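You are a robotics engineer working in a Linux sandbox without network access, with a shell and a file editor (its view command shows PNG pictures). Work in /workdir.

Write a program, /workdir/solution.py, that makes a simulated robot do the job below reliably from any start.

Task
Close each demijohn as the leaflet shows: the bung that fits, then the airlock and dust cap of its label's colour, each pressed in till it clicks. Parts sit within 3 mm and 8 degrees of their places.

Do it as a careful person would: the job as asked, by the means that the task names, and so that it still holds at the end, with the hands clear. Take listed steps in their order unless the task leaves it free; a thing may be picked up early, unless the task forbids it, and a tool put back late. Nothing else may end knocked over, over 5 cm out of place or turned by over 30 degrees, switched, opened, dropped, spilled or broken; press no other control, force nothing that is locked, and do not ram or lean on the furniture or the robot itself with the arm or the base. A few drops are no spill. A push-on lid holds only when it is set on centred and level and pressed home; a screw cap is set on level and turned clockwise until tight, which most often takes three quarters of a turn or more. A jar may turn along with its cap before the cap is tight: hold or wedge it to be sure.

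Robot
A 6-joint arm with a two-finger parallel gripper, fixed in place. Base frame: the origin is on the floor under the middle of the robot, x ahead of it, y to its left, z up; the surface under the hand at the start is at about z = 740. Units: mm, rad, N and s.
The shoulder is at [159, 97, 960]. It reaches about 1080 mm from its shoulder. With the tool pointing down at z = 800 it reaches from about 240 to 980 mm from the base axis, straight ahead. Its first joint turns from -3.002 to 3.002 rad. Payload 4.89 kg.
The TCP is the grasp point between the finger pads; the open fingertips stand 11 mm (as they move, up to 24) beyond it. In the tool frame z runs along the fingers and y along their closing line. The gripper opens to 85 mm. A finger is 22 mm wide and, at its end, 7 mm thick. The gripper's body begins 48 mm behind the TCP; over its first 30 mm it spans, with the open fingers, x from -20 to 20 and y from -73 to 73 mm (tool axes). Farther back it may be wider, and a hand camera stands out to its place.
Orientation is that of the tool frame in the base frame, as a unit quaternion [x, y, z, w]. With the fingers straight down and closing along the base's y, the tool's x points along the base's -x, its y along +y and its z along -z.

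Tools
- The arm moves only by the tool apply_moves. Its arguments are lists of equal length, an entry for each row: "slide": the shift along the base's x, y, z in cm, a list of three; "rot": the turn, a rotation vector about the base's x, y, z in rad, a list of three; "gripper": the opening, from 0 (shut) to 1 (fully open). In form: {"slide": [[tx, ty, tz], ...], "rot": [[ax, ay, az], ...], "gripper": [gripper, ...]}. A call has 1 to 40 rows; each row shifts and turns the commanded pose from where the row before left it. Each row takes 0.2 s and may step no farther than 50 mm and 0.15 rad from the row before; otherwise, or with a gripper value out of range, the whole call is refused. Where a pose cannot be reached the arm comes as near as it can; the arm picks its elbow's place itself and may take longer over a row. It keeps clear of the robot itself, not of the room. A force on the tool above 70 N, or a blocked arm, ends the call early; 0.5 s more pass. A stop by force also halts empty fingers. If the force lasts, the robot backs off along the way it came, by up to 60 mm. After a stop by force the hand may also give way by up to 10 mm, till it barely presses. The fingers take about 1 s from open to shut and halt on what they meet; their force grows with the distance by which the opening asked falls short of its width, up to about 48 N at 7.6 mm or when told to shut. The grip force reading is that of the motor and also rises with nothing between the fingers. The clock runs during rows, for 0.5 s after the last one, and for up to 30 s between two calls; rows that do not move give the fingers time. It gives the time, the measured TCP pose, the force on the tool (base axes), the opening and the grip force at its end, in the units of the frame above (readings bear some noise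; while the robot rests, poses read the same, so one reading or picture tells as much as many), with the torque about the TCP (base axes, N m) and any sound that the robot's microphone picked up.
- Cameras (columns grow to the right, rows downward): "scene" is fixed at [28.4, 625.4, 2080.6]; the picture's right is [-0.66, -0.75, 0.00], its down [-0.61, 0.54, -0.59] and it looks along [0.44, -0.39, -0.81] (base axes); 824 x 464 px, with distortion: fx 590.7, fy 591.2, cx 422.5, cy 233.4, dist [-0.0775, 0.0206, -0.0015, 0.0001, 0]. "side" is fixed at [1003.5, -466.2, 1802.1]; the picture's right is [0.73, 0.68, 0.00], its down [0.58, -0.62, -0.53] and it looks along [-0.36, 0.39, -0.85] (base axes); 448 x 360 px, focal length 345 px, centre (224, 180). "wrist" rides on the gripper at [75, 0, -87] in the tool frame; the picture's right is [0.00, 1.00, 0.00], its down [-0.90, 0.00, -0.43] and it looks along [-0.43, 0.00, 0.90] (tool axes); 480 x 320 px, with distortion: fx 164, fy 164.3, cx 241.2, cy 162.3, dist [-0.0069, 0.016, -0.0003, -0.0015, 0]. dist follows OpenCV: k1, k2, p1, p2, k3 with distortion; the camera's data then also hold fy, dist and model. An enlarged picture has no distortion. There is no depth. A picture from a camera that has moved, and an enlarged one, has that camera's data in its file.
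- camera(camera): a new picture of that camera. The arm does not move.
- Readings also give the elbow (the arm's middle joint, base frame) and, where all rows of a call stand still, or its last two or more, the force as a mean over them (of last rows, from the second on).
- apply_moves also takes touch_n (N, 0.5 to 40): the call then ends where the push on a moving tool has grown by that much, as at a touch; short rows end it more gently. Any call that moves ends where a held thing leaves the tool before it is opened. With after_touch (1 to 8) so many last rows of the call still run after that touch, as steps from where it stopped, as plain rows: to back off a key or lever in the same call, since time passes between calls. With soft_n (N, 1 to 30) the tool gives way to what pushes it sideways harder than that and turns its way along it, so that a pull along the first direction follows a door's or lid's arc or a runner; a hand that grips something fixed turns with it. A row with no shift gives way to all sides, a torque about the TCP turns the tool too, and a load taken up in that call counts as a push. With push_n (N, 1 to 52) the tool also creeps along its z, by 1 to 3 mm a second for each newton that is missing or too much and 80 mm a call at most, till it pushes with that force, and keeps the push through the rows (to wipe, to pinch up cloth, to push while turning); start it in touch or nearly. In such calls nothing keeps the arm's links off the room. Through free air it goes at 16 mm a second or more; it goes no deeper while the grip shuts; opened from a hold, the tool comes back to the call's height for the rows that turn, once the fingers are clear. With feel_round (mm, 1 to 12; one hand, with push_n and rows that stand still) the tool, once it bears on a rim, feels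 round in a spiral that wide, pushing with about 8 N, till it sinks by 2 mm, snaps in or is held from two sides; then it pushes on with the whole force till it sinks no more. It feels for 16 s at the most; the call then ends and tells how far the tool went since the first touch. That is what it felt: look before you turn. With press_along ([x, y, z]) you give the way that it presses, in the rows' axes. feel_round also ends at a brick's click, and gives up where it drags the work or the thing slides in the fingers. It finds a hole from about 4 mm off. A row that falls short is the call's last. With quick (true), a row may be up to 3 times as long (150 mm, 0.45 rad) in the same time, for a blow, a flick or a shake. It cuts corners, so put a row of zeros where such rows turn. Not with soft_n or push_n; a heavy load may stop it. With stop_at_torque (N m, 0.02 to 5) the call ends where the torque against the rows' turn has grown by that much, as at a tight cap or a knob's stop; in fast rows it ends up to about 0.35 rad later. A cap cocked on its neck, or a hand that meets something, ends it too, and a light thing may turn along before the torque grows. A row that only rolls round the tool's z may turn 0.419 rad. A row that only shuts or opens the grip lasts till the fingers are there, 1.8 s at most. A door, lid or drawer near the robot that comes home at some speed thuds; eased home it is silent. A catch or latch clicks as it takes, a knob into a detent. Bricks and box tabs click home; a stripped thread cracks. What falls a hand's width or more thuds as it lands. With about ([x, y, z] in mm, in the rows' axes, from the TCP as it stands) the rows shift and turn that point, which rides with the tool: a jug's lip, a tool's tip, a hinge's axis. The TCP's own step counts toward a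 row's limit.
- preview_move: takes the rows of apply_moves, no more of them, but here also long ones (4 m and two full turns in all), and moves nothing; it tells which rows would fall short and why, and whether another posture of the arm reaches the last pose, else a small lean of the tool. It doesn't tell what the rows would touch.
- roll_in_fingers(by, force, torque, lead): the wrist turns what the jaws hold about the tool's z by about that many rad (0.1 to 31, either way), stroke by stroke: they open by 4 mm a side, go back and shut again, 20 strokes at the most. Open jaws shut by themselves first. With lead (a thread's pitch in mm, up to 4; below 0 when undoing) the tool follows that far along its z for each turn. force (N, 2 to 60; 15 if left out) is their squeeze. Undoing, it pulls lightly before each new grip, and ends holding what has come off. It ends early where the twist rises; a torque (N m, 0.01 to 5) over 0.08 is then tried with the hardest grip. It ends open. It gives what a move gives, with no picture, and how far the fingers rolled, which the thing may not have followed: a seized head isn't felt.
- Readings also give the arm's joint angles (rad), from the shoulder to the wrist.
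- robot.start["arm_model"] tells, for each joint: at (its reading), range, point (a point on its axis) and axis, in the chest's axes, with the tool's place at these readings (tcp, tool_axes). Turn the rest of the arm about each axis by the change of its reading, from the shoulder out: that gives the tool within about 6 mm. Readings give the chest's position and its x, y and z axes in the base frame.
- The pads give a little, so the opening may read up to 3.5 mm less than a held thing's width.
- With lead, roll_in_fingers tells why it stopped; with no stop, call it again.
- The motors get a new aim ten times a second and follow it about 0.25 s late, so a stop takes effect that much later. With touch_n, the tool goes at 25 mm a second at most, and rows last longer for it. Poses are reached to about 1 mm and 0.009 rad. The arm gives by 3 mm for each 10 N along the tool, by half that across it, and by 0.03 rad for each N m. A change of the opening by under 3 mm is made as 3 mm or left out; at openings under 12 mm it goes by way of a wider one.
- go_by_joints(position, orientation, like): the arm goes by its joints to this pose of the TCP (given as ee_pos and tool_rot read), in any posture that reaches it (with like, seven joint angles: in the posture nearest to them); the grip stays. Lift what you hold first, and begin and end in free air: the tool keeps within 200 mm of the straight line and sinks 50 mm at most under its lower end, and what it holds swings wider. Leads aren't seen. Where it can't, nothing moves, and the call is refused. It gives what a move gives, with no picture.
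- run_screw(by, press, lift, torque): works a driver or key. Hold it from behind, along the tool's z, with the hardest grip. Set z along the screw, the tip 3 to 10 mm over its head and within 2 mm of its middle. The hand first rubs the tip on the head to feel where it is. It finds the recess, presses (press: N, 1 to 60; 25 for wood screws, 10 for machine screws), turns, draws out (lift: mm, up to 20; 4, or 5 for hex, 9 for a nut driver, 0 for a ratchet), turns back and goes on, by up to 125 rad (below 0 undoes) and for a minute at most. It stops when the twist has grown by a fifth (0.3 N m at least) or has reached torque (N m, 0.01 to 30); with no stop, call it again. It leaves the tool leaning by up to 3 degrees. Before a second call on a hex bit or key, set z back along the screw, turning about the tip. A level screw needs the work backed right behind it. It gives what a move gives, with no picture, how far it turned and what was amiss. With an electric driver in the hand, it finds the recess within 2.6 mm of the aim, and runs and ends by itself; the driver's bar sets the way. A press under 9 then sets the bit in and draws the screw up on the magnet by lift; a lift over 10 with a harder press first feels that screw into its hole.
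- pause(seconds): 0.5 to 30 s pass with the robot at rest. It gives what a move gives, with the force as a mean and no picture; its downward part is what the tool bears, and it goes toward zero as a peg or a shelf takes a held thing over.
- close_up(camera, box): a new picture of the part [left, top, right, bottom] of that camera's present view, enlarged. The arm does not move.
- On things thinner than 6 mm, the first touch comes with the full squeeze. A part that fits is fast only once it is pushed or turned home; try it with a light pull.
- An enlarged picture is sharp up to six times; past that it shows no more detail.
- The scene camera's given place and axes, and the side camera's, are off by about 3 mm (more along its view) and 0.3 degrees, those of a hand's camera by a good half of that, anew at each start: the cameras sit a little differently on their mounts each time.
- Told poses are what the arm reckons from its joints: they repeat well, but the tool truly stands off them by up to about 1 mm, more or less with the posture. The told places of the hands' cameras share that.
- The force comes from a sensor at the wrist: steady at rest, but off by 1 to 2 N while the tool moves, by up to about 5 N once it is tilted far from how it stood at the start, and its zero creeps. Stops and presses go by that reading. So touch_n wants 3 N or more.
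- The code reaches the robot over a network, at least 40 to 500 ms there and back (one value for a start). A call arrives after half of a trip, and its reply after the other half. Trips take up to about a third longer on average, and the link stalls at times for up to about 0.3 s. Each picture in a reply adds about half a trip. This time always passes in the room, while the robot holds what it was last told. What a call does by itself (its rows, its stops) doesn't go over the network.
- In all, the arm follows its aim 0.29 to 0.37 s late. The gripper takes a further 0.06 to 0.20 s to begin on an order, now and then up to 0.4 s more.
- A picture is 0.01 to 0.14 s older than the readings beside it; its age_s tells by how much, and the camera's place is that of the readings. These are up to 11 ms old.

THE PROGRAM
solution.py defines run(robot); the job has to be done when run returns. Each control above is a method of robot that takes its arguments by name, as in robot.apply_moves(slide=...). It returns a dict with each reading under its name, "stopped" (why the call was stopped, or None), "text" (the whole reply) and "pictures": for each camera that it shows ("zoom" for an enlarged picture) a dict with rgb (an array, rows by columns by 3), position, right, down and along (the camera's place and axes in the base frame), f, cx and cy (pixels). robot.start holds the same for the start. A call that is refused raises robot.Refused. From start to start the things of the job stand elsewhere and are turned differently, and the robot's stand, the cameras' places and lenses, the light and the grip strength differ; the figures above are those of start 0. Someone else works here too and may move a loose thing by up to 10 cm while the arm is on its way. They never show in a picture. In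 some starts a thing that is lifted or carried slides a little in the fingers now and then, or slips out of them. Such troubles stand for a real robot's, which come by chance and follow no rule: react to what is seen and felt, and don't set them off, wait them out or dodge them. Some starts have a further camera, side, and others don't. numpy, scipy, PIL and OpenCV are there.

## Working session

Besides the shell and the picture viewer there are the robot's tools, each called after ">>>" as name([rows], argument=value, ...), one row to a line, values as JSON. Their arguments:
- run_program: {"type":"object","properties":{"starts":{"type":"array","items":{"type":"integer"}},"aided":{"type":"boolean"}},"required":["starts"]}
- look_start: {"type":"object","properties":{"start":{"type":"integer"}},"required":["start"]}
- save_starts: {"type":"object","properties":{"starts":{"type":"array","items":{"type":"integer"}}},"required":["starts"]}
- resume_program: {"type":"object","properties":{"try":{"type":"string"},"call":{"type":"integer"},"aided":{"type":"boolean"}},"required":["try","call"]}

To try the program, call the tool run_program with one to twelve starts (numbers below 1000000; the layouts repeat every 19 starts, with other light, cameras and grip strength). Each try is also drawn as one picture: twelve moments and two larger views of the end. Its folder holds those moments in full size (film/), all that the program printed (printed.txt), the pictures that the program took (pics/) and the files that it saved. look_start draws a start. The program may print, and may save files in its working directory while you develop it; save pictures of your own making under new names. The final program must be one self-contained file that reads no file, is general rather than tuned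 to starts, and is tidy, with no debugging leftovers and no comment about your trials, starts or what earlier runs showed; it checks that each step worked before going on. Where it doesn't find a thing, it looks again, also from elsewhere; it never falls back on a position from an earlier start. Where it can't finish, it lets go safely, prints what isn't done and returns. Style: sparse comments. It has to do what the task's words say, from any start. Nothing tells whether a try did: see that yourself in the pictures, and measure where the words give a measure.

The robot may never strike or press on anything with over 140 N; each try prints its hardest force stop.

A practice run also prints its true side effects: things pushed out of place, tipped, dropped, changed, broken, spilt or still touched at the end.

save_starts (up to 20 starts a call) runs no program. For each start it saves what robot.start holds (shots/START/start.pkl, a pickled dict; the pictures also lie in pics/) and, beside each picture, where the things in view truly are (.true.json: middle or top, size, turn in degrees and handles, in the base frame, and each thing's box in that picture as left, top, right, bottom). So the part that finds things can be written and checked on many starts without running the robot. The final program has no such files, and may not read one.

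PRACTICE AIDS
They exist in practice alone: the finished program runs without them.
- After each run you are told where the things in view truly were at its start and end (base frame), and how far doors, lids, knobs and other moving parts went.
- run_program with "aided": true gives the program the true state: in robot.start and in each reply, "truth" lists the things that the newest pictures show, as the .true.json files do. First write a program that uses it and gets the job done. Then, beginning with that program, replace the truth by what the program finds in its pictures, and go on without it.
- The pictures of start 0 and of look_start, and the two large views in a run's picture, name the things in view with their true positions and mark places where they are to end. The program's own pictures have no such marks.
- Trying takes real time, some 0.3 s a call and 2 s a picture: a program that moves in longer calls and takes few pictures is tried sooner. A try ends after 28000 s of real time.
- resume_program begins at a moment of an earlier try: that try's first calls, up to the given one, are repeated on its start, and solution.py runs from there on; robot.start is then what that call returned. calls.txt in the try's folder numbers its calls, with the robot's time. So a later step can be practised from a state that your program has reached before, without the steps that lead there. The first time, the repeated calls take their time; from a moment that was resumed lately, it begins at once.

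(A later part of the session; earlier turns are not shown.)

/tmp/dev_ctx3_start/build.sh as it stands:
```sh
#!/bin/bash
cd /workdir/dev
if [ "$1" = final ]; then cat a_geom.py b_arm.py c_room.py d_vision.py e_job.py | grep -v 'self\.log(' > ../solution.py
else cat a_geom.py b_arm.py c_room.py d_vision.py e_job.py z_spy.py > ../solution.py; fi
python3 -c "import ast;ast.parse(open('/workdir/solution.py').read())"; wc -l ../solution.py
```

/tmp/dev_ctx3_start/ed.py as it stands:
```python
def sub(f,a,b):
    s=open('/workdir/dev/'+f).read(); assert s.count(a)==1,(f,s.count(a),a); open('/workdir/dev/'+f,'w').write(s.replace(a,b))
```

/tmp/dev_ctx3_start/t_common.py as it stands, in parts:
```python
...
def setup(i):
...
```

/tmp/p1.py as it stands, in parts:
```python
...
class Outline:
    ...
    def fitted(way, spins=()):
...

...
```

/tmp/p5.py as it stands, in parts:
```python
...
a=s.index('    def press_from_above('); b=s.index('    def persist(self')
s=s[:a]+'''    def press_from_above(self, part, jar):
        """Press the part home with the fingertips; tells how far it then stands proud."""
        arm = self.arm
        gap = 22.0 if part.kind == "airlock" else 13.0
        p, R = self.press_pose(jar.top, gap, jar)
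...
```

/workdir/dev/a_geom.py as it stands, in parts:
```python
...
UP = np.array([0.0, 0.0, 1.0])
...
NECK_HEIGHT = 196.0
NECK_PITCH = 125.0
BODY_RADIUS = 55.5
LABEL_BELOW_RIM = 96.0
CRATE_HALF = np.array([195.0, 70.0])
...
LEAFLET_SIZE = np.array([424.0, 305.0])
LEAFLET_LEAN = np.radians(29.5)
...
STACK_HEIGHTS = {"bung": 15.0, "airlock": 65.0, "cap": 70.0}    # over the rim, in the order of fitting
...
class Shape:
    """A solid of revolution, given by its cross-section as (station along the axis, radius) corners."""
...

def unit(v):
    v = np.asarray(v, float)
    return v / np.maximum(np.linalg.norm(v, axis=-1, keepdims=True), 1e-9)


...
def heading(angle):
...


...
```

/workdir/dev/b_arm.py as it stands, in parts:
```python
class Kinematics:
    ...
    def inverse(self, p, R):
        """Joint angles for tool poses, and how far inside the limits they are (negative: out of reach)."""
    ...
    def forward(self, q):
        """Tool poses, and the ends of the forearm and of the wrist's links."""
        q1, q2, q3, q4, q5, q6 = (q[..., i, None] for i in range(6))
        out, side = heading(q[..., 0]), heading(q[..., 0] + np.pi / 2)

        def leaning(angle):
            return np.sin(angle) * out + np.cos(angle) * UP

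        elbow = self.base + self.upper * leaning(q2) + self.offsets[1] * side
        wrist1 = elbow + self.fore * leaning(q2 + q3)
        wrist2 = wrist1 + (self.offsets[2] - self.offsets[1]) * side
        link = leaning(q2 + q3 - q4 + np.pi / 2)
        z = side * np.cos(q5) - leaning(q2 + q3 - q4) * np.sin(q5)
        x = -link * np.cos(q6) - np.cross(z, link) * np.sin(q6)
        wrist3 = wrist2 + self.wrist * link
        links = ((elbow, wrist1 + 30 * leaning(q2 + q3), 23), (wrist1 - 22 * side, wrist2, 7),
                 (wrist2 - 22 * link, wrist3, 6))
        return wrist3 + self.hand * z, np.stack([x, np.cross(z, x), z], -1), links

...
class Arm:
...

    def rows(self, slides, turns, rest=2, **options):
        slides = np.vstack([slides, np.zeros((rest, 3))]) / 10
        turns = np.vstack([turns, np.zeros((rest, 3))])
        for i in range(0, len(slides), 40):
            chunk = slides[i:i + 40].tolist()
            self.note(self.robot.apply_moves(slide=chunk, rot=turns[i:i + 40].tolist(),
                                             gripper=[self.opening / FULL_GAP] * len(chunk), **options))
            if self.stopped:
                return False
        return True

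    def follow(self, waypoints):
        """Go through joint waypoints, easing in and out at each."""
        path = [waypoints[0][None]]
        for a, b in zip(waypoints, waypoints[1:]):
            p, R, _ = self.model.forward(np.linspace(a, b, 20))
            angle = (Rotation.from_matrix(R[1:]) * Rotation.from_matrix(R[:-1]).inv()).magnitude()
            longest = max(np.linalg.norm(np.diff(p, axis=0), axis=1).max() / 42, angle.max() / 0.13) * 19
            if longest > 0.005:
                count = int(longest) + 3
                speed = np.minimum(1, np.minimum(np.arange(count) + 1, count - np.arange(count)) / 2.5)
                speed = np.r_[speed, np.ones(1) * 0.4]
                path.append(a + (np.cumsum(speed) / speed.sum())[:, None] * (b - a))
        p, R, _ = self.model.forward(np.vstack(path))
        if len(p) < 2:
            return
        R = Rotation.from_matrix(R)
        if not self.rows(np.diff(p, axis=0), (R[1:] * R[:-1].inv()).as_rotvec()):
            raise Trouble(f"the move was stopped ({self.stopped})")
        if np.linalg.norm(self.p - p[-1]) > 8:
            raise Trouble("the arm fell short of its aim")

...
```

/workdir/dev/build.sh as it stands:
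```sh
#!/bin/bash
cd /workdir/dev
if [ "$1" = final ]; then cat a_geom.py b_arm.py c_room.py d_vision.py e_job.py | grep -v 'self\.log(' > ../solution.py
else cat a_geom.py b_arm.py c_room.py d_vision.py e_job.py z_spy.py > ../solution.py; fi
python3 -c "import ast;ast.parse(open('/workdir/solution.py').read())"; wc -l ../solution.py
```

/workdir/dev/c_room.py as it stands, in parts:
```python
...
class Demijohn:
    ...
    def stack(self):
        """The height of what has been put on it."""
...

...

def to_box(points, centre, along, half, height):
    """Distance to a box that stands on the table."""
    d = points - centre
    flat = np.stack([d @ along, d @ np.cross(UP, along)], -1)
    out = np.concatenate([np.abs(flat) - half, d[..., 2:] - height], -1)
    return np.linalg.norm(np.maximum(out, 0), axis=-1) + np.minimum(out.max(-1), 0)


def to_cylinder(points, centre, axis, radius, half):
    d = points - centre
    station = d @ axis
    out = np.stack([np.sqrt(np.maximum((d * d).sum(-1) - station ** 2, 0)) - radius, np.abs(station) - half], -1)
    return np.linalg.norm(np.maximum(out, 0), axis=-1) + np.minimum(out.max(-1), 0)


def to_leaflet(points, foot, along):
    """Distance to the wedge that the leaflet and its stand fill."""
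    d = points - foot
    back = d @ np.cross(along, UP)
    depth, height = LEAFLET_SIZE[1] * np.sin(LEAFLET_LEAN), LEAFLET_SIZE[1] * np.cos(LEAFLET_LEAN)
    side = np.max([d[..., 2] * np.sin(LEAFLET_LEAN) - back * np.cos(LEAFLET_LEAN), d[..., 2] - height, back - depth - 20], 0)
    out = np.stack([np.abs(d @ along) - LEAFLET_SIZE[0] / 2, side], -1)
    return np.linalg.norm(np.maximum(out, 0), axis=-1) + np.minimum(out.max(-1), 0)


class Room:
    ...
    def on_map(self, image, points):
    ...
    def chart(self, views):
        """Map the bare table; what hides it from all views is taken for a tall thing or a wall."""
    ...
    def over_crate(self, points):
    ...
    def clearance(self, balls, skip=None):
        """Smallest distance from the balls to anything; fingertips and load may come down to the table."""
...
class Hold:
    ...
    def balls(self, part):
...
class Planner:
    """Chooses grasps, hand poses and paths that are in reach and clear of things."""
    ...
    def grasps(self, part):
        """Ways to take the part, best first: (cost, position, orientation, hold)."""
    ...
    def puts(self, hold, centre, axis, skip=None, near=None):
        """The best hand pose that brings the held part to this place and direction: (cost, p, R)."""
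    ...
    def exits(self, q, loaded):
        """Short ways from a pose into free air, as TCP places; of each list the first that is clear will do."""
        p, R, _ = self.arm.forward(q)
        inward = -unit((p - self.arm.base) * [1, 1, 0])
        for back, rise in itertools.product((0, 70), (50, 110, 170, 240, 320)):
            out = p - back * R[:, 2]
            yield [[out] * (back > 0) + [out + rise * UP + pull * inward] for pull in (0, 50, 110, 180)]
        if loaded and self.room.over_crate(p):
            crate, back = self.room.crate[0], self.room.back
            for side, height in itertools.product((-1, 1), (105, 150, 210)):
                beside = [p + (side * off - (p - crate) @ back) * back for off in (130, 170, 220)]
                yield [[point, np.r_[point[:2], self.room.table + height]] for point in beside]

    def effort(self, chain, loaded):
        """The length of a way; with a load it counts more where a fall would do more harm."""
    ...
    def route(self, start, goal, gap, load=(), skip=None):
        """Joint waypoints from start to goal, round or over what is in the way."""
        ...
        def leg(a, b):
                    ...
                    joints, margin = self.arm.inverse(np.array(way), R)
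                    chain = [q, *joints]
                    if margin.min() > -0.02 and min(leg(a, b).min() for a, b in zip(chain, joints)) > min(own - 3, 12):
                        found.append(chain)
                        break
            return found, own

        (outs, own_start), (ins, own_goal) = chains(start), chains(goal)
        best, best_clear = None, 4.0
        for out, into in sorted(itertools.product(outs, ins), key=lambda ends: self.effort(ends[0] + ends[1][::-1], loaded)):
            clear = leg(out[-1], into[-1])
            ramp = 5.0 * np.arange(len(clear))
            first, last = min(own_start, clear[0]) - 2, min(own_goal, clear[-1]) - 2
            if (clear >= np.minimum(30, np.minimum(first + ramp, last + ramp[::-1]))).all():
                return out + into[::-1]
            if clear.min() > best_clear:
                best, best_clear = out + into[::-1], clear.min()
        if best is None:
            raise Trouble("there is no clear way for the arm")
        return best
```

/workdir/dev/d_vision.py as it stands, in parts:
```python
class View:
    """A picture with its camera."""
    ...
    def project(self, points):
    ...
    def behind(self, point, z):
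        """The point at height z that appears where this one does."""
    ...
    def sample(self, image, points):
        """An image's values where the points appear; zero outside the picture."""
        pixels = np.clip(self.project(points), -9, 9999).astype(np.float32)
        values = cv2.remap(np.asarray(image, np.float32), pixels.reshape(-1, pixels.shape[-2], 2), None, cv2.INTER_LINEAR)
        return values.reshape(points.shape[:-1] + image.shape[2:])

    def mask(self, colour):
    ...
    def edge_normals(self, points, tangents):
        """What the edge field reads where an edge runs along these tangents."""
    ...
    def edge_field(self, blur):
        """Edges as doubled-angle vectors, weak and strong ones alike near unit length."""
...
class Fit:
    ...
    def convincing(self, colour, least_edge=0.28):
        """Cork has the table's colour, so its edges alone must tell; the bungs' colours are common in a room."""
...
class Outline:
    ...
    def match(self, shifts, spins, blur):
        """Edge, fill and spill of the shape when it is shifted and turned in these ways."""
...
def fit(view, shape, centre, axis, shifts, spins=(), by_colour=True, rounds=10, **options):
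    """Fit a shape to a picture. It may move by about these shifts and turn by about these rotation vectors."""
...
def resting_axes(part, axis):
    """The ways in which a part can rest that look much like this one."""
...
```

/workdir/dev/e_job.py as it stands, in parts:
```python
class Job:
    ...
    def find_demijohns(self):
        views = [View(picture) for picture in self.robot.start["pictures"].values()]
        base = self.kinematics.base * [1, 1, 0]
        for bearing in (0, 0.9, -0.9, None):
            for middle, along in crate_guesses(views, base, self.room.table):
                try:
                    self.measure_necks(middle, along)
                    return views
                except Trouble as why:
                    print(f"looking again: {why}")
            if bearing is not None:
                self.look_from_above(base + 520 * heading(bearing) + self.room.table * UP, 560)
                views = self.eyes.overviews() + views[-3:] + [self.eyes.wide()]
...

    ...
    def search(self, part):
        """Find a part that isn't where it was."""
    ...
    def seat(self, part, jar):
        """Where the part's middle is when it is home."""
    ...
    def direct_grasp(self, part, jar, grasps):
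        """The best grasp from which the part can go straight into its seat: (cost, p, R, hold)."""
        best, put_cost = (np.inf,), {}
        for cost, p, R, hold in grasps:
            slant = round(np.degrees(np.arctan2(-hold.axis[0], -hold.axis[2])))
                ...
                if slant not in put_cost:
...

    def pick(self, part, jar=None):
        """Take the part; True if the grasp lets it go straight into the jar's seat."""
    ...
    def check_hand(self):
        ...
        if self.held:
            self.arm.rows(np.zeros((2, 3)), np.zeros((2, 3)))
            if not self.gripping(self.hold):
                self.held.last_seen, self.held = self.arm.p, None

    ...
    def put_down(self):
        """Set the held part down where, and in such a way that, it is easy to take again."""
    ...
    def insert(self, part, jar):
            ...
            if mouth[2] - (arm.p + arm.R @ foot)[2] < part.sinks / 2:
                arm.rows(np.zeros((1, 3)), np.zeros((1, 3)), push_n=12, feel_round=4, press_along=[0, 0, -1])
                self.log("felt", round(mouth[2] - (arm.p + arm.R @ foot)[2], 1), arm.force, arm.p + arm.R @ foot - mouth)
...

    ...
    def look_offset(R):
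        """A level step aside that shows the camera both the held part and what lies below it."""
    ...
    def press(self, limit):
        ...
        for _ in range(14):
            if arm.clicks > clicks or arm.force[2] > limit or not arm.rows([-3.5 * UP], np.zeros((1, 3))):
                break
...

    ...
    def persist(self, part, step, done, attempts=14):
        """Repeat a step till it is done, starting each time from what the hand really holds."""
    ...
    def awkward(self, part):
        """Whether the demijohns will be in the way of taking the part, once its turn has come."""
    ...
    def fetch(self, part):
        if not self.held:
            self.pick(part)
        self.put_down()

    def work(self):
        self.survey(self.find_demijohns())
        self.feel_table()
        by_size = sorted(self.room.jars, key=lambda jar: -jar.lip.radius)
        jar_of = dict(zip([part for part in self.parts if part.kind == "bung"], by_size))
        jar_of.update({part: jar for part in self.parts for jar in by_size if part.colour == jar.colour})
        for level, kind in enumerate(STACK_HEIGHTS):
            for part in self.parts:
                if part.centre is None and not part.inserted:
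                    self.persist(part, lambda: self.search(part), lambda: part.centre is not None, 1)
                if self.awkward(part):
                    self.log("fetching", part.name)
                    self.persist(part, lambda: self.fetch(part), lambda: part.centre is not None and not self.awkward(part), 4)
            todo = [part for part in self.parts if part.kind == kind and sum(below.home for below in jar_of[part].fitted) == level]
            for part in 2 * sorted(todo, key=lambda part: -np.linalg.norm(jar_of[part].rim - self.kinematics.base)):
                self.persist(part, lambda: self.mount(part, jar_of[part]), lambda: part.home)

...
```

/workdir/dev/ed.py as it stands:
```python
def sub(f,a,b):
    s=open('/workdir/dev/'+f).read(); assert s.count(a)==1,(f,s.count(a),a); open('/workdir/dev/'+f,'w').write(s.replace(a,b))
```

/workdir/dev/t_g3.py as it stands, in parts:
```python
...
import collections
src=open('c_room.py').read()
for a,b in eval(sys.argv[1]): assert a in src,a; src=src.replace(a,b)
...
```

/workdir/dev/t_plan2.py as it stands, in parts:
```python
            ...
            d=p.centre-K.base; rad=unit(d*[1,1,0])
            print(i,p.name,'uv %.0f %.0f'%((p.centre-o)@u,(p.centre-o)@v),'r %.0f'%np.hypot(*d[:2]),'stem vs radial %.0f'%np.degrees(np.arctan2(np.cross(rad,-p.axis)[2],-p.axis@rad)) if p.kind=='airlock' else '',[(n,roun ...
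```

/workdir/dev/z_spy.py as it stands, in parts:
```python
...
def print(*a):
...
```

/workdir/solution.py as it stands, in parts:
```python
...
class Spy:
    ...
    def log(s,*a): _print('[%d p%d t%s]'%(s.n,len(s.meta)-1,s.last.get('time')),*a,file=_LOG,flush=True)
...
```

```bash
cd /workdir/dev && cat > t_route.py <<'EOF'
from t_common import *
exec(open('e_job.py').read())
tot=[];t0=time.time()
for i in range(int(sys.argv[1]),19,2):
    s,K,room,parts,o,u,v=setup(i); P=Planner(K,room)
    room.chart([View(p) for p in s['pictures'].values()]); room.to_unknown=None
    J=Job.__new__(Job); J.plan=P; J.room=room
    jar_of=dict(zip([p for p in parts if p.kind=='bung'],room.jars)); jar_of.update({p:j for p in parts for j in room.jars if p.colour==j.colour})
    for kind in STACK_HEIGHTS:
        for p in sorted([p for p in parts if p.kind==kind],key=lambda p:-np.linalg.norm(jar_of[p].rim-K.base)):
            jar=jar_of[p]; g=P.grasps(p); d=J.direct_grasp(p,jar,g) if g else (np.inf,); c0=p.centre; p.centre=None
            if np.isfinite(d[0]):
                _,gp,gR,hold=d; start=K.inverse(gp-40*gR[:,2],gR)[0]
                _,pp,pR=P.puts(hold,J.seat(p,jar),UP,jar,start); goal=K.inverse(pp+(p.sinks+26)*UP+J.look_offset(pR),pR)[0]
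                t1=time.time(); r=P.route(start,goal,hold.width,hold.balls(p),p); dt=time.time()-t1
                X=K.forward(np.vstack([np.linspace(a,b,20) for a,b in zip(r,r[1:])]))[0]; ds=np.linalg.norm(np.diff(X,axis=0),axis=1)
                hi=ds[X[1:,2]>900].sum(); oc=ds[room.over_crate(X[1:])].sum()
                tot.append((P.effort(r,True),ds.sum(),hi,oc,dt))
                if len(sys.argv)>2: print(i,p.name,'uv %.0f %.0f'%((c0-o)@u,(c0-o)@v),'jar u %.0f'%((jar.rim-o)@u),len(r),np.round(tot[-1]))
            jar.fitted.append(p)
print(len(tot),'effort, length, high, over crate, secs',np.mean(tot,0),'%.0fs'%(time.time()-t0))
EOF
export OMP_NUM_THREADS=1; (python3 t_route.py 0 & python3 t_route.py 1; wait); python3 - <<'EOF'
from ed import sub
sub('c_room.py','''            crate, back = self.room.crate[0], self.room.back
            for side, height in itertools.product((-1, 1), (105, 150, 210)):
                beside = [p + (side * off - (p - crate) @ back) * back for off in (130, 170, 220)]
                yield [[point, np.r_[point[:2], self.room.table + height]] for point in beside]
''','''            (crate, along), back = self.room.crate, self.room.back
            for side, height in itertools.product((-1, 1), (105, 150, 210)):
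                beside = [p + (side * off - (p - crate) @ back) * back for off in (130, 170, 220)]
                ways = [[point, np.r_[point[:2], self.room.table + height]] for point in beside]
                yield ways
                for corner in (-270, 270) if side < 0 else ():
                    yield [[high, low, low + (corner - (p - crate) @ along) * along] for high, low in ways]
''')
EOF
(python3 t_route.py 0 & python3 t_route.py 1 v; wait)
```

```text
76 effort, length, high, over crate, secs [3571.25  609.76  480.05  197.51    0.26] 34s
86 effort, length, high, over crate, secs [2934.    557.83  421.02  167.      0.22] 36s
1 rubber bung uv 241 -229 jar u 125 4 [2031.  418.  290.  141.    0.]
1 cork bung uv 96 -216 jar u 0 4 [2013.  406.  287.  142.    0.]
1 silicone bung uv 266 -70 jar u -125 5 [3032.  880.  309.  141.    0.]
1 red airlock uv -119 134 jar u 125 4 [4499.  715.  628.  286.    0.]
1 yellow airlock uv -247 175 jar u 0 3 [3048.  493.  387.  228.    0.]
1 blue airlock uv -142 -210 jar u -125 4 [1527.  373.  235.   59.    0.]
1 red dust cap uv 252 -133 jar u 125 4 [2478.  462.  341.  141.    0.]
1 yellow dust cap uv 366 -3 jar u 0 5 [3493.  774.  646.  143.    0.]
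1 blue dust cap uv -13 -161 jar u -125 4 [2484.  467.  344.  140.    0.]
3 rubber bung uv 319 -32 jar u 125 5 [1822.  455.  291.  102.    0.]
3 silicone bung uv 126 -104 jar u -125 5 [2613.  590.  504.  130.    0.]
3 cork bung uv 337 -137 jar u 0 5 [2576.  677.  268.  142.    0.]
3 red airlock uv -173 183 jar u 125 4 [3485.  601.  515.  221.    0.]
3 blue airlock uv -308 -233 jar u -125 6 [2738.  752.  574.   61.    1.]
3 yellow airlock uv -408 38 jar u 0 6 [2743.  784.  563.   59.    0.]
3 red dust cap uv 171 -179 jar u 125 4 [2424.  434.  334.  143.    0.]
3 blue dust cap uv 283 97 jar u -125 4 [3431.  633.  497.  185.    0.]
3 yellow dust cap uv 450 16 jar u 0 5 [2765.  836.  286.   62.    0.]
5 silicone bung uv 28 -240 jar u -125 4 [2102.  461.  298.  136.    0.]
5 cork bung uv 411 -35 jar u 0 5 [2311.  676.  443.   60.    0.]
5 rubber bung uv 343 -284 jar u 125 4 [2283.  530.  331.  139.    0.]
5 blue airlock uv -89 -206 jar u -125 6 [2912.  794.  706.   69.    1.]
5 red airlock uv -187 -200 jar u 125 5 [12739.  1121.  1011.   827.     1.]
5 yellow dust cap uv 204 -113 jar u 0 5 [2922.  611.  518.  136.    0.]
5 red dust cap uv 385 145 jar u 125 4 [1978.  513.  313.   63.    0.]
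7 rubber bung uv 395 -261 jar u 125 4 [2318.  657.  314.   85.    0.]
7 silicone bung uv 72 -144 jar u -125 4 [2155.  468.  309.  139.    0.]
7 cork bung uv 151 -153 jar u 0 4 [2061.  427.  294.  140.    0.]
7 red airlock uv -322 -187 jar u 125 5 [2670.  806.  271.   62.    0.]
7 blue airlock uv -419 3 jar u -125 5 [2381.  681.  446.   66.    0.]
7 yellow airlock uv -235 -149 jar u 0 6 [2900.  824.  607.   64.    0.]
7 red dust cap uv 262 -161 jar u 125 4 [2512.  477.  348.  140.    0.]
7 yellow dust cap uv 338 -59 jar u 0 5 [3099.  766.  327.  140.    0.]
9 silicone bung uv 420 -109 jar u -125 5 [3402.  950.  307.  142.    0.]
9 rubber bung uv -86 148 jar u 125 4 [1987.  456.  193.   56.    0.]
9 cork bung uv 348 54 jar u 0 5 [3032.  814.  269.  142.    0.]
9 blue airlock uv -91 -243 jar u -125 5 [3539.  515.  422.  274.    1.]
9 red airlock uv -385 -134 jar u 125 5 [9225.  950.  862.  325.    1.]
9 yellow airlock uv 24 -143 jar u 0 4 [1483.  341.  234.   60.    0.]
9 blue dust cap uv 412 88 jar u -125 5 [4222. 1143.  367.  142.    0.]
9 red dust cap uv 235 51 jar u 125 5 [2657.  636.  544.   67.    0.]
9 yellow dust cap uv 140 -123 jar u 0 5 [2821.  498.  364.  141.    0.]
11 rubber bung uv 166 -135 jar u 125 4 [1900.  360.  269.  141.    0.]
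11 silicone bung uv 385 -54 jar u -125 5 [3146.  949.  306.  139.    0.]
11 cork bung uv -104 -117 jar u 0 4 [1946.  379.  277.  139.    0.]
11 red airlock uv -223 -151 jar u 125 5 [6916.  861.  767.  518.    1.]
11 blue airlock uv -88 145 jar u -125 4 [2782.  437.  341.  217.    0.]
11 yellow airlock uv -30 -223 jar u 0 4 [1533.  371.  232.   59.    0.]
11 red dust cap uv 43 -118 jar u 125 4 [2443.  450.  325.  140.    0.]
11 blue dust cap uv 249 69 jar u -125 6 [4296. 1121.  363.  141.    0.]
11 yellow dust cap uv 293 -42 jar u 0 5 [3072.  762.  324.  138.    0.]
13 silicone bung uv 254 46 jar u -125 5 [2804.  960.  246.   76.    0.]
13 rubber bung uv 322 28 jar u 125 5 [1608.  427.  275.   55.    0.]
13 cork bung uv 267 -125 jar u 0 5 [2453.  558.  397.  141.    0.]
13 blue airlock uv -41 -157 jar u -125 5 [4102.  622.  527.  251.    1.]
13 red airlock uv -425 -78 jar u 125 4 [12992.  1188.  1099.   809.     1.]
13 yellow airlock uv -419 37 jar u 0 5 [2762.  802.  603.   64.    0.]
13 blue dust cap uv 173 -116 jar u -125 5 [3202.  698.  606.  139.    0.]
13 red dust cap uv 439 -149 jar u 125 4 [2887.  629.  415.  141.    0.]
13 yellow dust cap uv 494 56 jar u 0 5 [3180.  825.  732.   60.    0.]
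15 rubber bung uv 351 32 jar u 125 3 [2278.  375.  269.  183.    0.]
15 cork bung uv 222 129 jar u 0 5 [1745.  420.  283.   57.    0.]
15 silicone bung uv -5 -151 jar u -125 4 [2013.  406.  286.  140.    0.]
15 red airlock uv -131 -151 jar u 125 7 [4543. 1205. 1118.  115.    1.]
15 yellow airlock uv -207 218 jar u 0 5 [2911.  875.  579.   56.    0.]
15 blue airlock uv -130 140 jar u -125 5 [3583.  619.  530.  211.    0.]
15 red dust cap uv 279 -202 jar u 125 4 [2532.  490.  352.  139.    0.]
15 blue dust cap uv 411 -18 jar u -125 5 [3740. 1044.  370.  140.    0.]
17 rubber bung uv -47 -177 jar u 125 4 [2091.  443.  303.  140.    0.]
17 silicone bung uv 28 -171 jar u -125 4 [2074.  435.  297.  139.    0.]
17 cork bung uv 256 -12 jar u 0 5 [2630.  715.  265.  139.    0.]
17 red airlock uv -105 136 jar u 125 5 [3869.  634.  545.  225.    0.]
17 blue airlock uv -133 -142 jar u -125 6 [2693.  725.  637.   58.    0.]
17 yellow airlock uv -221 -120 jar u 0 6 [2775.  781.  576.   58.    0.]
17 red dust cap uv 176 -148 jar u 125 4 [2397.  429.  332.  140.    0.]
17 yellow dust cap uv 350 18 jar u 0 5 [3194.  768.  321.  133.    0.]
76 effort, length, high, over crate, secs [3131.72  653.06  428.45  152.41    0.29] 36s
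86 effort, length, high, over crate, secs [2622.39  592.28  377.05  122.06    0.25] 37s
```

```bash
cd /workdir/dev && python3 - <<'EOF'
s=open('t_route.py').read()
s=s.replace("                if len(sys.argv)>2: print","""                if tot[-1][0]>5000:
                    B=np.array([u,v,UP]); print(i,p.name,'goal z',B@pR[:,2],'start z',B@gR[:,2])
                    for q in r: print('     ',np.round(B@(K.forward(q)[0]-o)),q)
                    for ways in list(P.exits(goal,True))[10:19:3]:
                        for way in ways:
                            jq,mg=K.inverse(np.array(way),pR); ch=[goal,*jq]
                            print('        way',np.round(B@(way[-1]-o)),mg,[round(room.clearance(K.balls(np.linspace(a,b,12),hold.width,hold.balls(p)),p).min()) for a,b in zip(ch,jq)])
                if len(sys.argv)>2: print""")
open('t_route2.py','w').write(s)
EOF
export OMP_NUM_THREADS=1; (python3 t_route2.py 0 > /tmp/r0 & python3 t_route2.py 1 > /tmp/r1; wait); cat /tmp/r0 /tmp/r1 | cut -c1-130 | head -150
```

```text
2 red airlock goal z [ 0.17  0.97 -0.17] start z [ 0.18  0.08 -0.98]
      [-160. -139.   70.] [-0.49  0.32  2.18  2.49  1.37  0.96]
      [-160. -139.  240.] [-0.49  0.03  1.98  2.    1.37  0.96]
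      [ 106. -107.  412.] [ 0.1   0.06  2.34  3.79  1.5  -0.01]
      [ 106. -107.  302.] [ 0.1   0.38  2.41  4.19  1.5  -0.01]
      [118. -39. 290.] [ 0.12  0.5   2.23  4.12  1.51 -0.01]
        way [ 118. -130.  105.] [ 0.35 -0.07] [17, -31]
        way [ 118. -170.  105.] [ 0.25 -0.19] [17, -30]
        way [ 118. -220.  105.] [ 0.14 -0.35] [17, -28]
        way [ 118. -130.  150.] [0.35 0.02] [17, 14]
        way [ 118. -170.  150.] [ 0.25 -0.1 ] [17, 15]
        way [ 118. -220.  150.] [ 0.14 -0.25] [17, 16]
        way [ 118. -130.  210.] [0.35 0.18] [17, 42]
        way [ 118. -170.  210.] [0.25 0.08] [17, 74]
        way [ 118. -220.  210.] [ 0.14 -0.06] [17, 74]
18 blue airlock goal z [-0.42  0.9   0.09] start z [-0.04 -0.07 -1.  ]
      [-101.  159.   67.] [0.69 1.14 0.64 1.71 1.62 2.51]
      [-101.  159.  117.] [0.69 1.11 0.57 1.61 1.62 2.51]
      [-110.  -32.  456.] [ 0.79  0.43  1.9   4.    2.01 -0.04]
      [-110.  -32.  286.] [ 0.79  0.78  1.94  4.38  2.01 -0.04]
        way [-110. -130.  105.] [ 0.13 -0.19] [17, -96]
        way [-110. -170.  105.] [ 0.05 -0.3 ] [17, -95]
        way [-110. -220.  105.] [-0.07 -0.44] [17, -94]
        way [-110. -130.  150.] [ 0.13 -0.13] [17, -51]
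        way [-110. -170.  150.] [ 0.05 -0.24] [17, -50]
        way [-110. -220.  150.] [-0.07 -0.39] [17, -50]
        way [-110. -130.  210.] [ 0.13 -0.03] [17, 9]
        way [-110. -170.  210.] [ 0.05 -0.14] [17, 9]
        way [-110. -220.  210.] [-0.07 -0.27] [17, 10]
86 effort, length, high, over crate, secs [2622.39  592.28  377.05  122.06    0.26] 39s
5 red airlock goal z [-0.42  0.91 -0.  ] start z [-0.  0. -1.]
      [-197. -211.   66.] [-1.72  0.63  1.66  2.28  1.57  1.47]
      [-197. -211.  116.] [-1.72  0.55  1.62  2.18  1.57  1.47]
      [169. -95. 607.] [-1.06 -0.    1.93  3.5   1.73  0.  ]
      [169. -95. 287.] [-1.06  0.64  2.21  4.42  1.73  0.  ]
      [140. -32. 287.] [-1.09  0.7   2.03  4.3   1.71  0.  ]
        way [ 140. -130.  105.] [ 0.21 -0.16] [17, -75]
        way [ 140. -170.  105.] [ 0.12 -0.29] [17, -74]
        way [ 140. -220.  105.] [-0.01 -0.47] [17, -72]
        way [ 140. -130.  150.] [ 0.21 -0.1 ] [17, -30]
        way [ 140. -170.  150.] [ 0.12 -0.22] [17, -29]
        way [ 140. -220.  150.] [-0.01 -0.41] [17, -28]
        way [ 140. -130.  210.] [0.21 0.02] [17, 30]
        way [ 140. -170.  210.] [ 0.12 -0.1 ] [17, 30]
        way [ 140. -220.  210.] [-0.01 -0.27] [17, 31]
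9 red airlock goal z [-0.08  0.94 -0.34] start z [ 0.12 -0.34 -0.93]
      [-392. -100.   69.] [-1.59  0.87  1.15  1.69  1.73 -0.74]
      [-400.  -77.  134.] [-1.57  0.87  0.97  1.51  1.73 -0.73]
      [-400.  -77.  304.] [-1.57  0.83  0.59  1.1   1.73 -0.73]
      [129. -40. 343.] [-0.86  0.22  2.23  3.68  1.59  0.01]
      [129. -40. 293.] [-0.86  0.35  2.26  3.83  1.59  0.01]
        way [ 129. -130.  105.] [0.3  0.11] [17, 15]
        way [ 129. -170.  105.] [ 0.19 -0.03] [17, 16]
        way [ 129. -220.  105.] [ 0.06 -0.26] [17, 19]
        way [ 129. -130.  150.] [0.3  0.24] [17, 32]
        way [ 129. -170.  150.] [0.19 0.1 ] [17, 60]
        way [ 129. -220.  150.] [ 0.06 -0.11] [17, 62]
        way [ 129. -130.  210.] [0.3  0.28] [17, 41]
        way [ 129. -170.  210.] [0.19 0.17] [17, 78]
        way [ 129. -220.  210.] [0.06 0.04] [17, 119]
11 red airlock goal z [-0.09  0.98 -0.17] start z [ 0.03 -0.17 -0.98]
      [-227. -127.   67.] [-1.34  0.6   1.65  2.09  1.63 -0.36]
      [-230. -115.  136.] [-1.34  0.54  1.56  1.93  1.63 -0.36]
      [-230. -115.  376.] [-1.34  0.4   1.12  1.36  1.63 -0.36]
      [128. -36. 339.] [-0.73  0.46  2.06  3.91  1.71  0.02]
      [128. -36. 289.] [-0.73  0.57  2.07  4.04  1.71  0.02]
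        way [ 128. -130.  105.] [0.48 0.07] [17, -31]
        way [ 128. -170.  105.] [ 0.38 -0.04] [17, -31]
        way [ 128. -220.  105.] [ 0.25 -0.19] [17, -30]
        way [ 128. -130.  150.] [0.48 0.16] [17, 14]
        way [ 128. -170.  150.] [0.38 0.05] [17, 14]
        way [ 128. -220.  150.] [ 0.25 -0.09] [17, 15]
        way [ 128. -130.  210.] [0.48 0.3 ] [17, 45]
        way [ 128. -170.  210.] [0.38 0.21] [17, 74]
        way [ 128. -220.  210.] [0.25 0.08] [17, 74]
13 red airlock goal z [-0.08  0.86 -0.5 ] start z [ 0.29  0.4  -0.87]
      [-450. -113.   63.] [-1.82  0.84  1.35  2.13  1.05  1.47]
      [-450. -113.  113.] [-1.82  0.77  1.32  2.04  1.05  1.47]
      [128. -37. 614.] [-0.85  0.02  1.55  2.61  1.59  0.01]
      [128. -37. 294.] [-0.85  0.33  2.08  3.46  1.59  0.01]
        way [ 128. -130.  105.] [0.47 0.45] [17, 24]
        way [ 128. -170.  105.] [0.37 0.34] [17, 43]
        way [ 128. -220.  105.] [0.24 0.21] [17, 60]
        way [ 128. -130.  150.] [0.47 0.43] [17, 36]
        way [ 128. -170.  150.] [0.37 0.32] [17, 74]
        way [ 128. -220.  150.] [0.24 0.18] [17, 104]
        way [ 128. -130.  210.] [0.47 0.42] [17, 43]
        way [ 128. -170.  210.] [0.37 0.31] [17, 81]
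        way [ 128. -220.  210.] [0.24 0.18] [17, 123]
76 effort, length, high, over crate, secs [3131.72  653.06  428.45  152.41    0.31] 39s
```

```bash
cd /workdir/dev && python3 - <<'EOF'
from ed import sub
sub('c_room.py','''        best, best_clear = None, 4.0
        for out, into in sorted(itertools.product(outs, ins), key=lambda ends: self.effort(ends[0] + ends[1][::-1], loaded)):
            clear = leg(out[-1], into[-1])
''','''        routes = []
        for out, into in itertools.product(outs, ins):
            reshaped = np.r_[out[-1][0], into[-1][1:]]      # from here on only the first joint turns
            for middle in [[], [reshaped]][:1 + loaded]:
                routes.append((out + middle + into[::-1], [out[-1], *middle, into[-1]]))
        best, best_clear = None, 4.0
        for route, unchecked in sorted(routes, key=lambda candidate: self.effort(candidate[0], loaded)):
            clear = np.concatenate([leg(a, b) for a, b in zip(unchecked, unchecked[1:])])
''')
sub('c_room.py','''                return out + into[::-1]
            if clear.min() > best_clear:
                best, best_clear = out + into[::-1], clear.min()''','''                return route
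            if clear.min() > best_clear:
                best, best_clear = route, clear.min()''')
EOF
export OMP_NUM_THREADS=1; (python3 t_route2.py 0 > /tmp/r0 & python3 t_route2.py 1 > /tmp/r1; wait); cat /tmp/r0 /tmp/r1 | grep -v way | cut -c1-130 | head -50
```

```text
2 red airlock goal z [ 0.17  0.97 -0.17] start z [ 0.18  0.08 -0.98]
      [-160. -139.   70.] [-0.49  0.32  2.18  2.49  1.37  0.96]
      [-160. -139.  240.] [-0.49  0.03  1.98  2.    1.37  0.96]
      [ 106. -107.  412.] [ 0.1   0.06  2.34  3.79  1.5  -0.01]
      [ 106. -107.  302.] [ 0.1   0.38  2.41  4.19  1.5  -0.01]
      [118. -39. 290.] [ 0.12  0.5   2.23  4.12  1.51 -0.01]
18 blue airlock goal z [-0.42  0.9   0.09] start z [-0.04 -0.07 -1.  ]
      [-101.  159.   67.] [0.69 1.14 0.64 1.71 1.62 2.51]
      [-101.  159.  117.] [0.69 1.11 0.57 1.61 1.62 2.51]
      [-110.  -32.  456.] [ 0.79  0.43  1.9   4.    2.01 -0.04]
      [-110.  -32.  286.] [ 0.79  0.78  1.94  4.38  2.01 -0.04]
86 effort, length, high, over crate, secs [2590.46  589.73  373.47  118.5     0.38] 50s
13 red airlock goal z [-0.08  0.86 -0.5 ] start z [ 0.29  0.4  -0.87]
      [-450. -113.   63.] [-1.82  0.84  1.35  2.13  1.05  1.47]
      [-450. -113.  113.] [-1.82  0.77  1.32  2.04  1.05  1.47]
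      [128. -37. 614.] [-0.85  0.02  1.55  2.61  1.59  0.01]
      [128. -37. 294.] [-0.85  0.33  2.08  3.46  1.59  0.01]
76 effort, length, high, over crate, secs [2874.97  651.29  427.54  130.46    0.42] 47s
```

```bash
cd /workdir/dev && sed -n 128,152p b_arm.py; ./build.sh final; awk 'length>120{print FILENAME":"FNR": "$0}' a_geom.py b_arm.py c_room.py d_vision.py e_job.py | grep -v 'self.log('; cat > lint.py <<'EOF'
import ast,re,collections
src=open('/workdir/solution.py').read(); T=ast.parse(src)
defs=set()
for n in ast.walk(T):
    if isinstance(n,(ast.FunctionDef,ast.ClassDef)): defs.add(n.name)
    if isinstance(n,ast.Name) and isinstance(n.ctx,ast.Store) and n.id.isupper(): defs.add(n.id)
    if isinstance(n,ast.Attribute) and isinstance(n.ctx,ast.Store): defs.add(n.attr)
    if isinstance(n,ast.AnnAssign): defs.add(n.target.id)
    if isinstance(n,(ast.Import,ast.ImportFrom)): defs|={a.asname or a.name for a in n.names}
loads=collections.Counter()
for n in ast.walk(T):
    if isinstance(n,ast.Name) and isinstance(n.ctx,ast.Load): loads[n.id]+=1
    if isinstance(n,ast.Attribute) and isinstance(n.ctx,ast.Load): loads[n.attr]+=1
print('unused',[d for d in defs if not loads[d] and not d.startswith('__')])
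for f in ast.walk(T):
    if isinstance(f,ast.FunctionDef):
        st={n.id for n in ast.walk(f) if isinstance(n,ast.Name) and isinstance(n.ctx,ast.Store)}|{a.arg for a in f.args.args}
        ld={n.id for n in ast.walk(f) if isinstance(n,ast.Name) and isinstance(n.ctx,ast.Load)}
        u=st-ld-{'_','self'}
        if u: print('unused local',f.name,u)
L=src.split('\n')
for i,l in enumerate(L):
    if re.match(r'(class|def|@)',l) and not L[i-1].startswith('@') and (L[i-1] or L[i-2] or not L[i-3]): print('blank lines',i+1,l)
    if len(l)>120: print('long',i+1)
EOF
python3 lint.py
```

```text
        if np.linalg.norm(self.p - p[-1]) > 8:
            raise Trouble("the arm fell short of its aim")

    def line(self, p, R=None, step=20, **options):
        """Go straight to a pose; False if something stopped the move."""
        spin = Rotation.from_matrix((self.R if R is None else R) @ self.R.T).as_rotvec()
        count = int(max(np.linalg.norm(p - self.p) / step, np.linalg.norm(spin) / 0.08)) + 1
        return self.rows(np.tile((p - self.p) / count, (count, 1)), np.tile(spin / count, (count, 1)), **options)

    def reach(self, p, R=None, within=1.5):
        """Go straight to a pose and correct till the hand is that near."""
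        for _ in range(4):
            if not self.line(p, R):
                raise Trouble(f"the move was stopped ({self.stopped})")
            if np.linalg.norm(self.p - p) < within:
                return
            R = None
        if np.linalg.norm(self.p - p) > 5:
            raise Trouble("the arm fell short of its aim")

    def fingers(self, opening):
        if opening != self.opening:
            self.opening = opening
            self.rows(np.zeros((1, 3)), np.zeros((1, 3)))

1544 ../solution.py
a_geom.py:156:     return [Shape(((-2.5, bore), (-2.5, bore + 7.4), (0, bore + 6.1), (0, bore + 2)), "lip") for bore in (16.3, 13.5, 10.9)]
c_room.py:38:     side = np.max([d[..., 2] * np.sin(LEAFLET_LEAN) - back * np.cos(LEAFLET_LEAN), d[..., 2] - height, back - depth - 20], 0)
c_room.py:74:         wood = np.any([ndimage.binary_opening(view.sample(view.mask("wood"), floor) > 0.5, iterations=2) for view in views], 0)
c_room.py:101:             best = np.minimum(best, np.hypot(self.on_map(self.to_unknown, points), np.maximum(points[..., 2] - self.table - 300, 0)))
d_vision.py:36:         values = cv2.remap(np.asarray(image, np.float32), pixels.reshape(-1, pixels.shape[-2], 2), None, cv2.INTER_LINEAR)
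d_vision.py:237:     fits = [fit(view, part.shape, view.behind(centre, floor + part.shape.depth(way)), way, np.diag([unsure, unsure, 0.7]),
d_vision.py:243:         strength = (view.sample(view.edge_field(1.2), ring) * view.edge_normals(ring, heading(angles + np.pi / 2))).sum(1)
d_vision.py:290:             if abs(np.linalg.norm(a - b) - 2 * BLOCK_PITCH) < 8 and any(np.linalg.norm(c - (a + b) / 2) < 5 for c in holes):
e_job.py:87:             return np.ptp([found.centre[2] for found in chosen]) + 20 * sum(not found.convincing("lip") for found in chosen)
e_job.py:214:         for a, b in ((-150, 260), (150, 130), (150, -300), (550, -250), (550, 150), (-150, -300), (-550, -250), (-550, 150)):
e_job.py:299:                     put_cost[slant] = self.plan.puts(hold, self.seat(part, jar), UP, jar)[0] + 0.012 * max(slant - 60, 0)
e_job.py:368:         cost = 150 / np.maximum(space - 35, 1) + np.abs(reach - 540) / 60 + np.linalg.norm(spots - self.arm.p, axis=1) / 300
e_job.py:529:                     self.persist(part, lambda: self.fetch(part), lambda: part.centre is not None and not self.awkward(part), 4)
e_job.py:530:             todo = [part for part in self.parts if part.kind == kind and sum(below.home for below in jar_of[part].fitted) == level]
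unused []
unused local forward {'q1'}
long 156
long 386
long 422
long 449
long 681
long 882
long 888
long 935
long 1087
long 1214
long 1299
long 1368
long 1523
long 1524
```

```bash
cd /workdir/dev && grep -n "rest=" *_*.py | grep -v '^old\|^t_\|^x_\|^z_\|^last'; python3 - <<'EOF'
from ed import sub
sub('a_geom.py','''    return [Shape(((-2.5, bore), (-2.5, bore + 7.4), (0, bore + 6.1), (0, bore + 2)), "lip") for bore in (16.3, 13.5, 10.9)]''',
'''    return [Shape(((-2.5, bore), (-2.5, bore + 7.4), (0, bore + 6.1), (0, bore + 2)), "lip") for bore in NECK_BORES]''')
sub('a_geom.py','''NECK_PITCH = 125.0
''','''NECK_PITCH = 125.0
NECK_BORES = (16.3, 13.5, 10.9)     # radii
''')
sub('a_geom.py','''def unit(v):
    v = np.asarray(v, float)
    return v / np.maximum(np.linalg.norm(v, axis=-1, keepdims=True), 1e-9)
''','''def length(v):
    return np.linalg.norm(v, axis=-1)


def unit(v):
    v = np.asarray(v, float)
    return v / np.maximum(length(v), 1e-9)[..., None]
''')
sub('b_arm.py','''        q1, q2, q3, q4, q5, q6 = (q[..., i, None] for i in range(6))''','''        q2, q3, q4, q5, q6 = (q[..., i, None] for i in range(1, 6))''')
sub('b_arm.py','''    def rows(self, slides, turns, rest=2, **options):
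        slides = np.vstack([slides, np.zeros((rest, 3))]) / 10
        turns = np.vstack([turns, np.zeros((rest, 3))])
''','''    def rows(self, slides, turns, **options):
        """Make these steps and come to rest; False if something stopped the move."""
        slides = np.vstack([slides, np.zeros((2, 3))]) / 10
        turns = np.vstack([turns, np.zeros((2, 3))])
''')
sub('b_arm.py','''    def follow(self, waypoints):''','''    def stay(self, **options):
        self.rows(np.zeros(3), np.zeros(3), **options)

    def follow(self, waypoints):''')
sub('b_arm.py','''            self.rows(np.zeros((1, 3)), np.zeros((1, 3)))
''','''            self.stay()
''')
sub('b_arm.py','''                speed = np.minimum(1, np.minimum(np.arange(count) + 1, count - np.arange(count)) / 2.5)
                speed = np.r_[speed, np.ones(1) * 0.4]
''','''                speed = np.r_[np.minimum(1, np.minimum(np.arange(count) + 1, count - np.arange(count)) / 2.5), 0.4]
''')
sub('e_job.py','''            self.arm.rows(np.zeros((2, 3)), np.zeros((2, 3)))
''','''            self.arm.stay()
''')
sub('e_job.py','''arm.rows(np.zeros((1, 3)), np.zeros((1, 3)), push_n=12''','''arm.stay(push_n=12''')
sub('e_job.py','''not arm.rows([-3.5 * UP], np.zeros((1, 3)))''','''not arm.rows(-3.5 * UP, np.zeros(3))''')
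sub('c_room.py','''    back = d @ np.cross(along, UP)
    depth, height = LEAFLET_SIZE[1] * np.sin(LEAFLET_LEAN), LEAFLET_SIZE[1] * np.cos(LEAFLET_LEAN)
    side = np.max([d[..., 2] * np.sin(LEAFLET_LEAN) - back * np.cos(LEAFLET_LEAN), d[..., 2] - height, back - depth - 20], 0)
    out = np.stack([np.abs(d @ along) - LEAFLET_SIZE[0] / 2, side], -1)
    return np.linalg.norm(np.maximum(out, 0), axis=-1) + np.minimum(out.max(-1), 0)
''','''    back, up = d @ np.cross(along, UP), d[..., 2]
    sine, cosine, (width, height) = np.sin(LEAFLET_LEAN), np.cos(LEAFLET_LEAN), LEAFLET_SIZE
    side = np.max([up * sine - back * cosine, up - height * cosine, back - height * sine - 20], 0)
    return outside(np.stack([np.abs(d @ along) - width / 2, side], -1))
''')
sub('c_room.py','''def to_box(points, centre, along, half, height):''','''def outside(excess):
    """Distance to a solid, from how far a point lies beyond each of its bounds; negative within it."""
    return length(np.maximum(excess, 0)) + np.minimum(excess.max(-1), 0)


def to_box(points, centre, along, half, height):''')
sub('c_room.py','''    out = np.concatenate([np.abs(flat) - half, d[..., 2:] - height], -1)
    return np.linalg.norm(np.maximum(out, 0), axis=-1) + np.minimum(out.max(-1), 0)
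''','''    return outside(np.concatenate([np.abs(flat) - half, d[..., 2:] - height], -1))
''')
sub('c_room.py','''    out = np.stack([np.sqrt(np.maximum((d * d).sum(-1) - station ** 2, 0)) - radius, np.abs(station) - half], -1)
    return np.linalg.norm(np.maximum(out, 0), axis=-1) + np.minimum(out.max(-1), 0)
''','''    off_axis = np.sqrt(np.maximum((d * d).sum(-1) - station ** 2, 0))
    return outside(np.stack([off_axis - radius, np.abs(station) - half], -1))
''')
sub('c_room.py','''        wood = np.any([ndimage.binary_opening(view.sample(view.mask("wood"), floor) > 0.5, iterations=2) for view in views], 0)
''','''        wood = np.any([ndimage.binary_opening(view.sample(view.mask("wood"), floor) > 0.5, iterations=2)
                       for view in views], 0)
''')
sub('c_room.py','''            best = np.minimum(best, np.hypot(self.on_map(self.to_unknown, points), np.maximum(points[..., 2] - self.table - 300, 0)))
''','''            above = np.maximum(points[..., 2] - self.table - 300, 0)
            best = np.minimum(best, np.hypot(self.on_map(self.to_unknown, points), above))
''')
sub('d_vision.py','''        pixels = np.clip(self.project(points), -9, 9999).astype(np.float32)
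        values = cv2.remap(np.asarray(image, np.float32), pixels.reshape(-1, pixels.shape[-2], 2), None, cv2.INTER_LINEAR)
''','''        pixels = np.clip(self.project(points), -9, 9999).astype(np.float32).reshape(-1, points.shape[-2], 2)
        values = cv2.remap(np.asarray(image, np.float32), pixels, None, cv2.INTER_LINEAR)
''')
sub('d_vision.py','''    fits = [fit(view, part.shape, view.behind(centre, floor + part.shape.depth(way)), way, np.diag([unsure, unsure, 0.7]),
                [] if standing else [0.12 * UP], by_colour=part.colour != "tan", hidden=hidden)
            for way in resting_axes(part, axis)]
''','''    shifts, spins = np.diag([unsure, unsure, 0.7]), [] if standing else [0.12 * UP]
    fits = [fit(view, part.shape, view.behind(centre, floor + part.shape.depth(way)), way, shifts, spins,
                by_colour=part.colour != "tan", hidden=hidden) for way in resting_axes(part, axis)]
''')
sub('d_vision.py','''        strength = (view.sample(view.edge_field(1.2), ring) * view.edge_normals(ring, heading(angles + np.pi / 2))).sum(1)
        if np.percentile(strength, 30) > 0.17:
''','''        normals = view.edge_normals(ring, heading(angles + np.pi / 2))
        if np.percentile((view.sample(view.edge_field(1.2), ring) * normals).sum(1), 30) > 0.17:
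''')
sub('e_job.py','''            return np.ptp([found.centre[2] for found in chosen]) + 20 * sum(not found.convincing("lip") for found in chosen)
''','''            doubts = sum(not found.convincing("lip") for found in chosen)
            return np.ptp([found.centre[2] for found in chosen]) + 20 * doubts
''')
sub('e_job.py','''        for a, b in ((-150, 260), (150, 130), (150, -300), (550, -250), (550, 150), (-150, -300), (-550, -250), (-550, 150)):
''','''        for a, b in ((-150, 260), (150, 130), (150, -300), (550, -250), (550, 150),
                     (-150, -300), (-550, -250), (-550, 150)):
''')
sub('e_job.py','''        best, put_cost = (np.inf,), {}
''','''        best, put_cost, seat = (np.inf,), {}, self.seat(part, jar)
''')
sub('e_job.py','''self.plan.puts(hold, self.seat(part, jar), UP, jar)[0] + 0.012''','''self.plan.puts(hold, seat, UP, jar)[0] + 0.012''')
sub('e_job.py','''        if not self.held:
            self.pick(part)
        self.put_down()
''','''        if not self.held:
            self.pick(part)
        self.put_down()

    def prepare(self, part):
        """Find the part, and bring it to the front while that is still easy."""
        if part.centre is None and not part.inserted:
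            self.persist(part, lambda: self.search(part), lambda: part.centre is not None, 1)
        if self.awkward(part):
            self.log("fetching", part.name)
            self.persist(part, lambda: self.fetch(part), lambda: part.centre is not None and not self.awkward(part), 4)
''')
sub('e_job.py','''                if part.centre is None and not part.inserted:
                    self.persist(part, lambda: self.search(part), lambda: part.centre is not None, 1)
                if self.awkward(part):
                    self.log("fetching", part.name)
                    self.persist(part, lambda: self.fetch(part), lambda: part.centre is not None and not self.awkward(part), 4)
            todo = [part for part in self.parts if part.kind == kind and sum(below.home for below in jar_of[part].fitted) == level]
            for part in 2 * sorted(todo, key=lambda part: -np.linalg.norm(jar_of[part].rim - self.kinematics.base)):
''','''                self.prepare(part)
            todo = [part for part in self.parts
                    if part.kind == kind and sum(below.home for below in jar_of[part].fitted) == level]
            todo.sort(key=lambda part: -np.linalg.norm(jar_of[part].rim - self.kinematics.base))
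            for part in todo + todo:    # the farthest first; a second round for what did not work
''')
# norm -> length
import re,ast
for f in ('a_geom.py','b_arm.py','c_room.py','d_vision.py','e_job.py'):
    s=open(f).read(); out=''; i=0
    while True:
        k=s.find('np.linalg.norm(',i)
        if k<0: out+=s[i:]; break
        j=k+len('np.linalg.norm('); d=1
        while d: d+={'(':1,')':-1}.get(s[j],0); j+=1
        arg=s[k+15:j-1]
        if arg=='v, axis=-1' or 'root.T' in arg: out+=s[i:j]
        else: out+=s[i:k]+'length('+re.sub(r', axis=-?1$','',arg)+')'
        i=j
    open(f,'w').write(out)
EOF
grep -n "length(" a_geom.py b_arm.py c_room.py d_vision.py e_job.py | grep -n "axis=" ; ./build.sh final; python3 lint.py; grep -n "length\b" ../solution.py | grep -v "length(" 
```

```text
b_arm.py:99:    def rows(self, slides, turns, rest=2, **options):
4:b_arm.py:120:            longest = max(length(np.diff(p, axis=0)).max() / 42, angle.max() / 0.13) * 19
13:c_room.py:261:        return (length(np.diff(p, axis=0)) * weight).sum() + 20 * len(chain)
1565 ../solution.py
unused []
612:        """The length of a way; with a load it counts more where a fall would do more harm."""
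741:        """Edges as doubled-angle vectors, weak and strong ones alike near unit length."""
```

```bash
cd /workdir/dev && ./build.sh
```

```text
1655 ../solution.py
```

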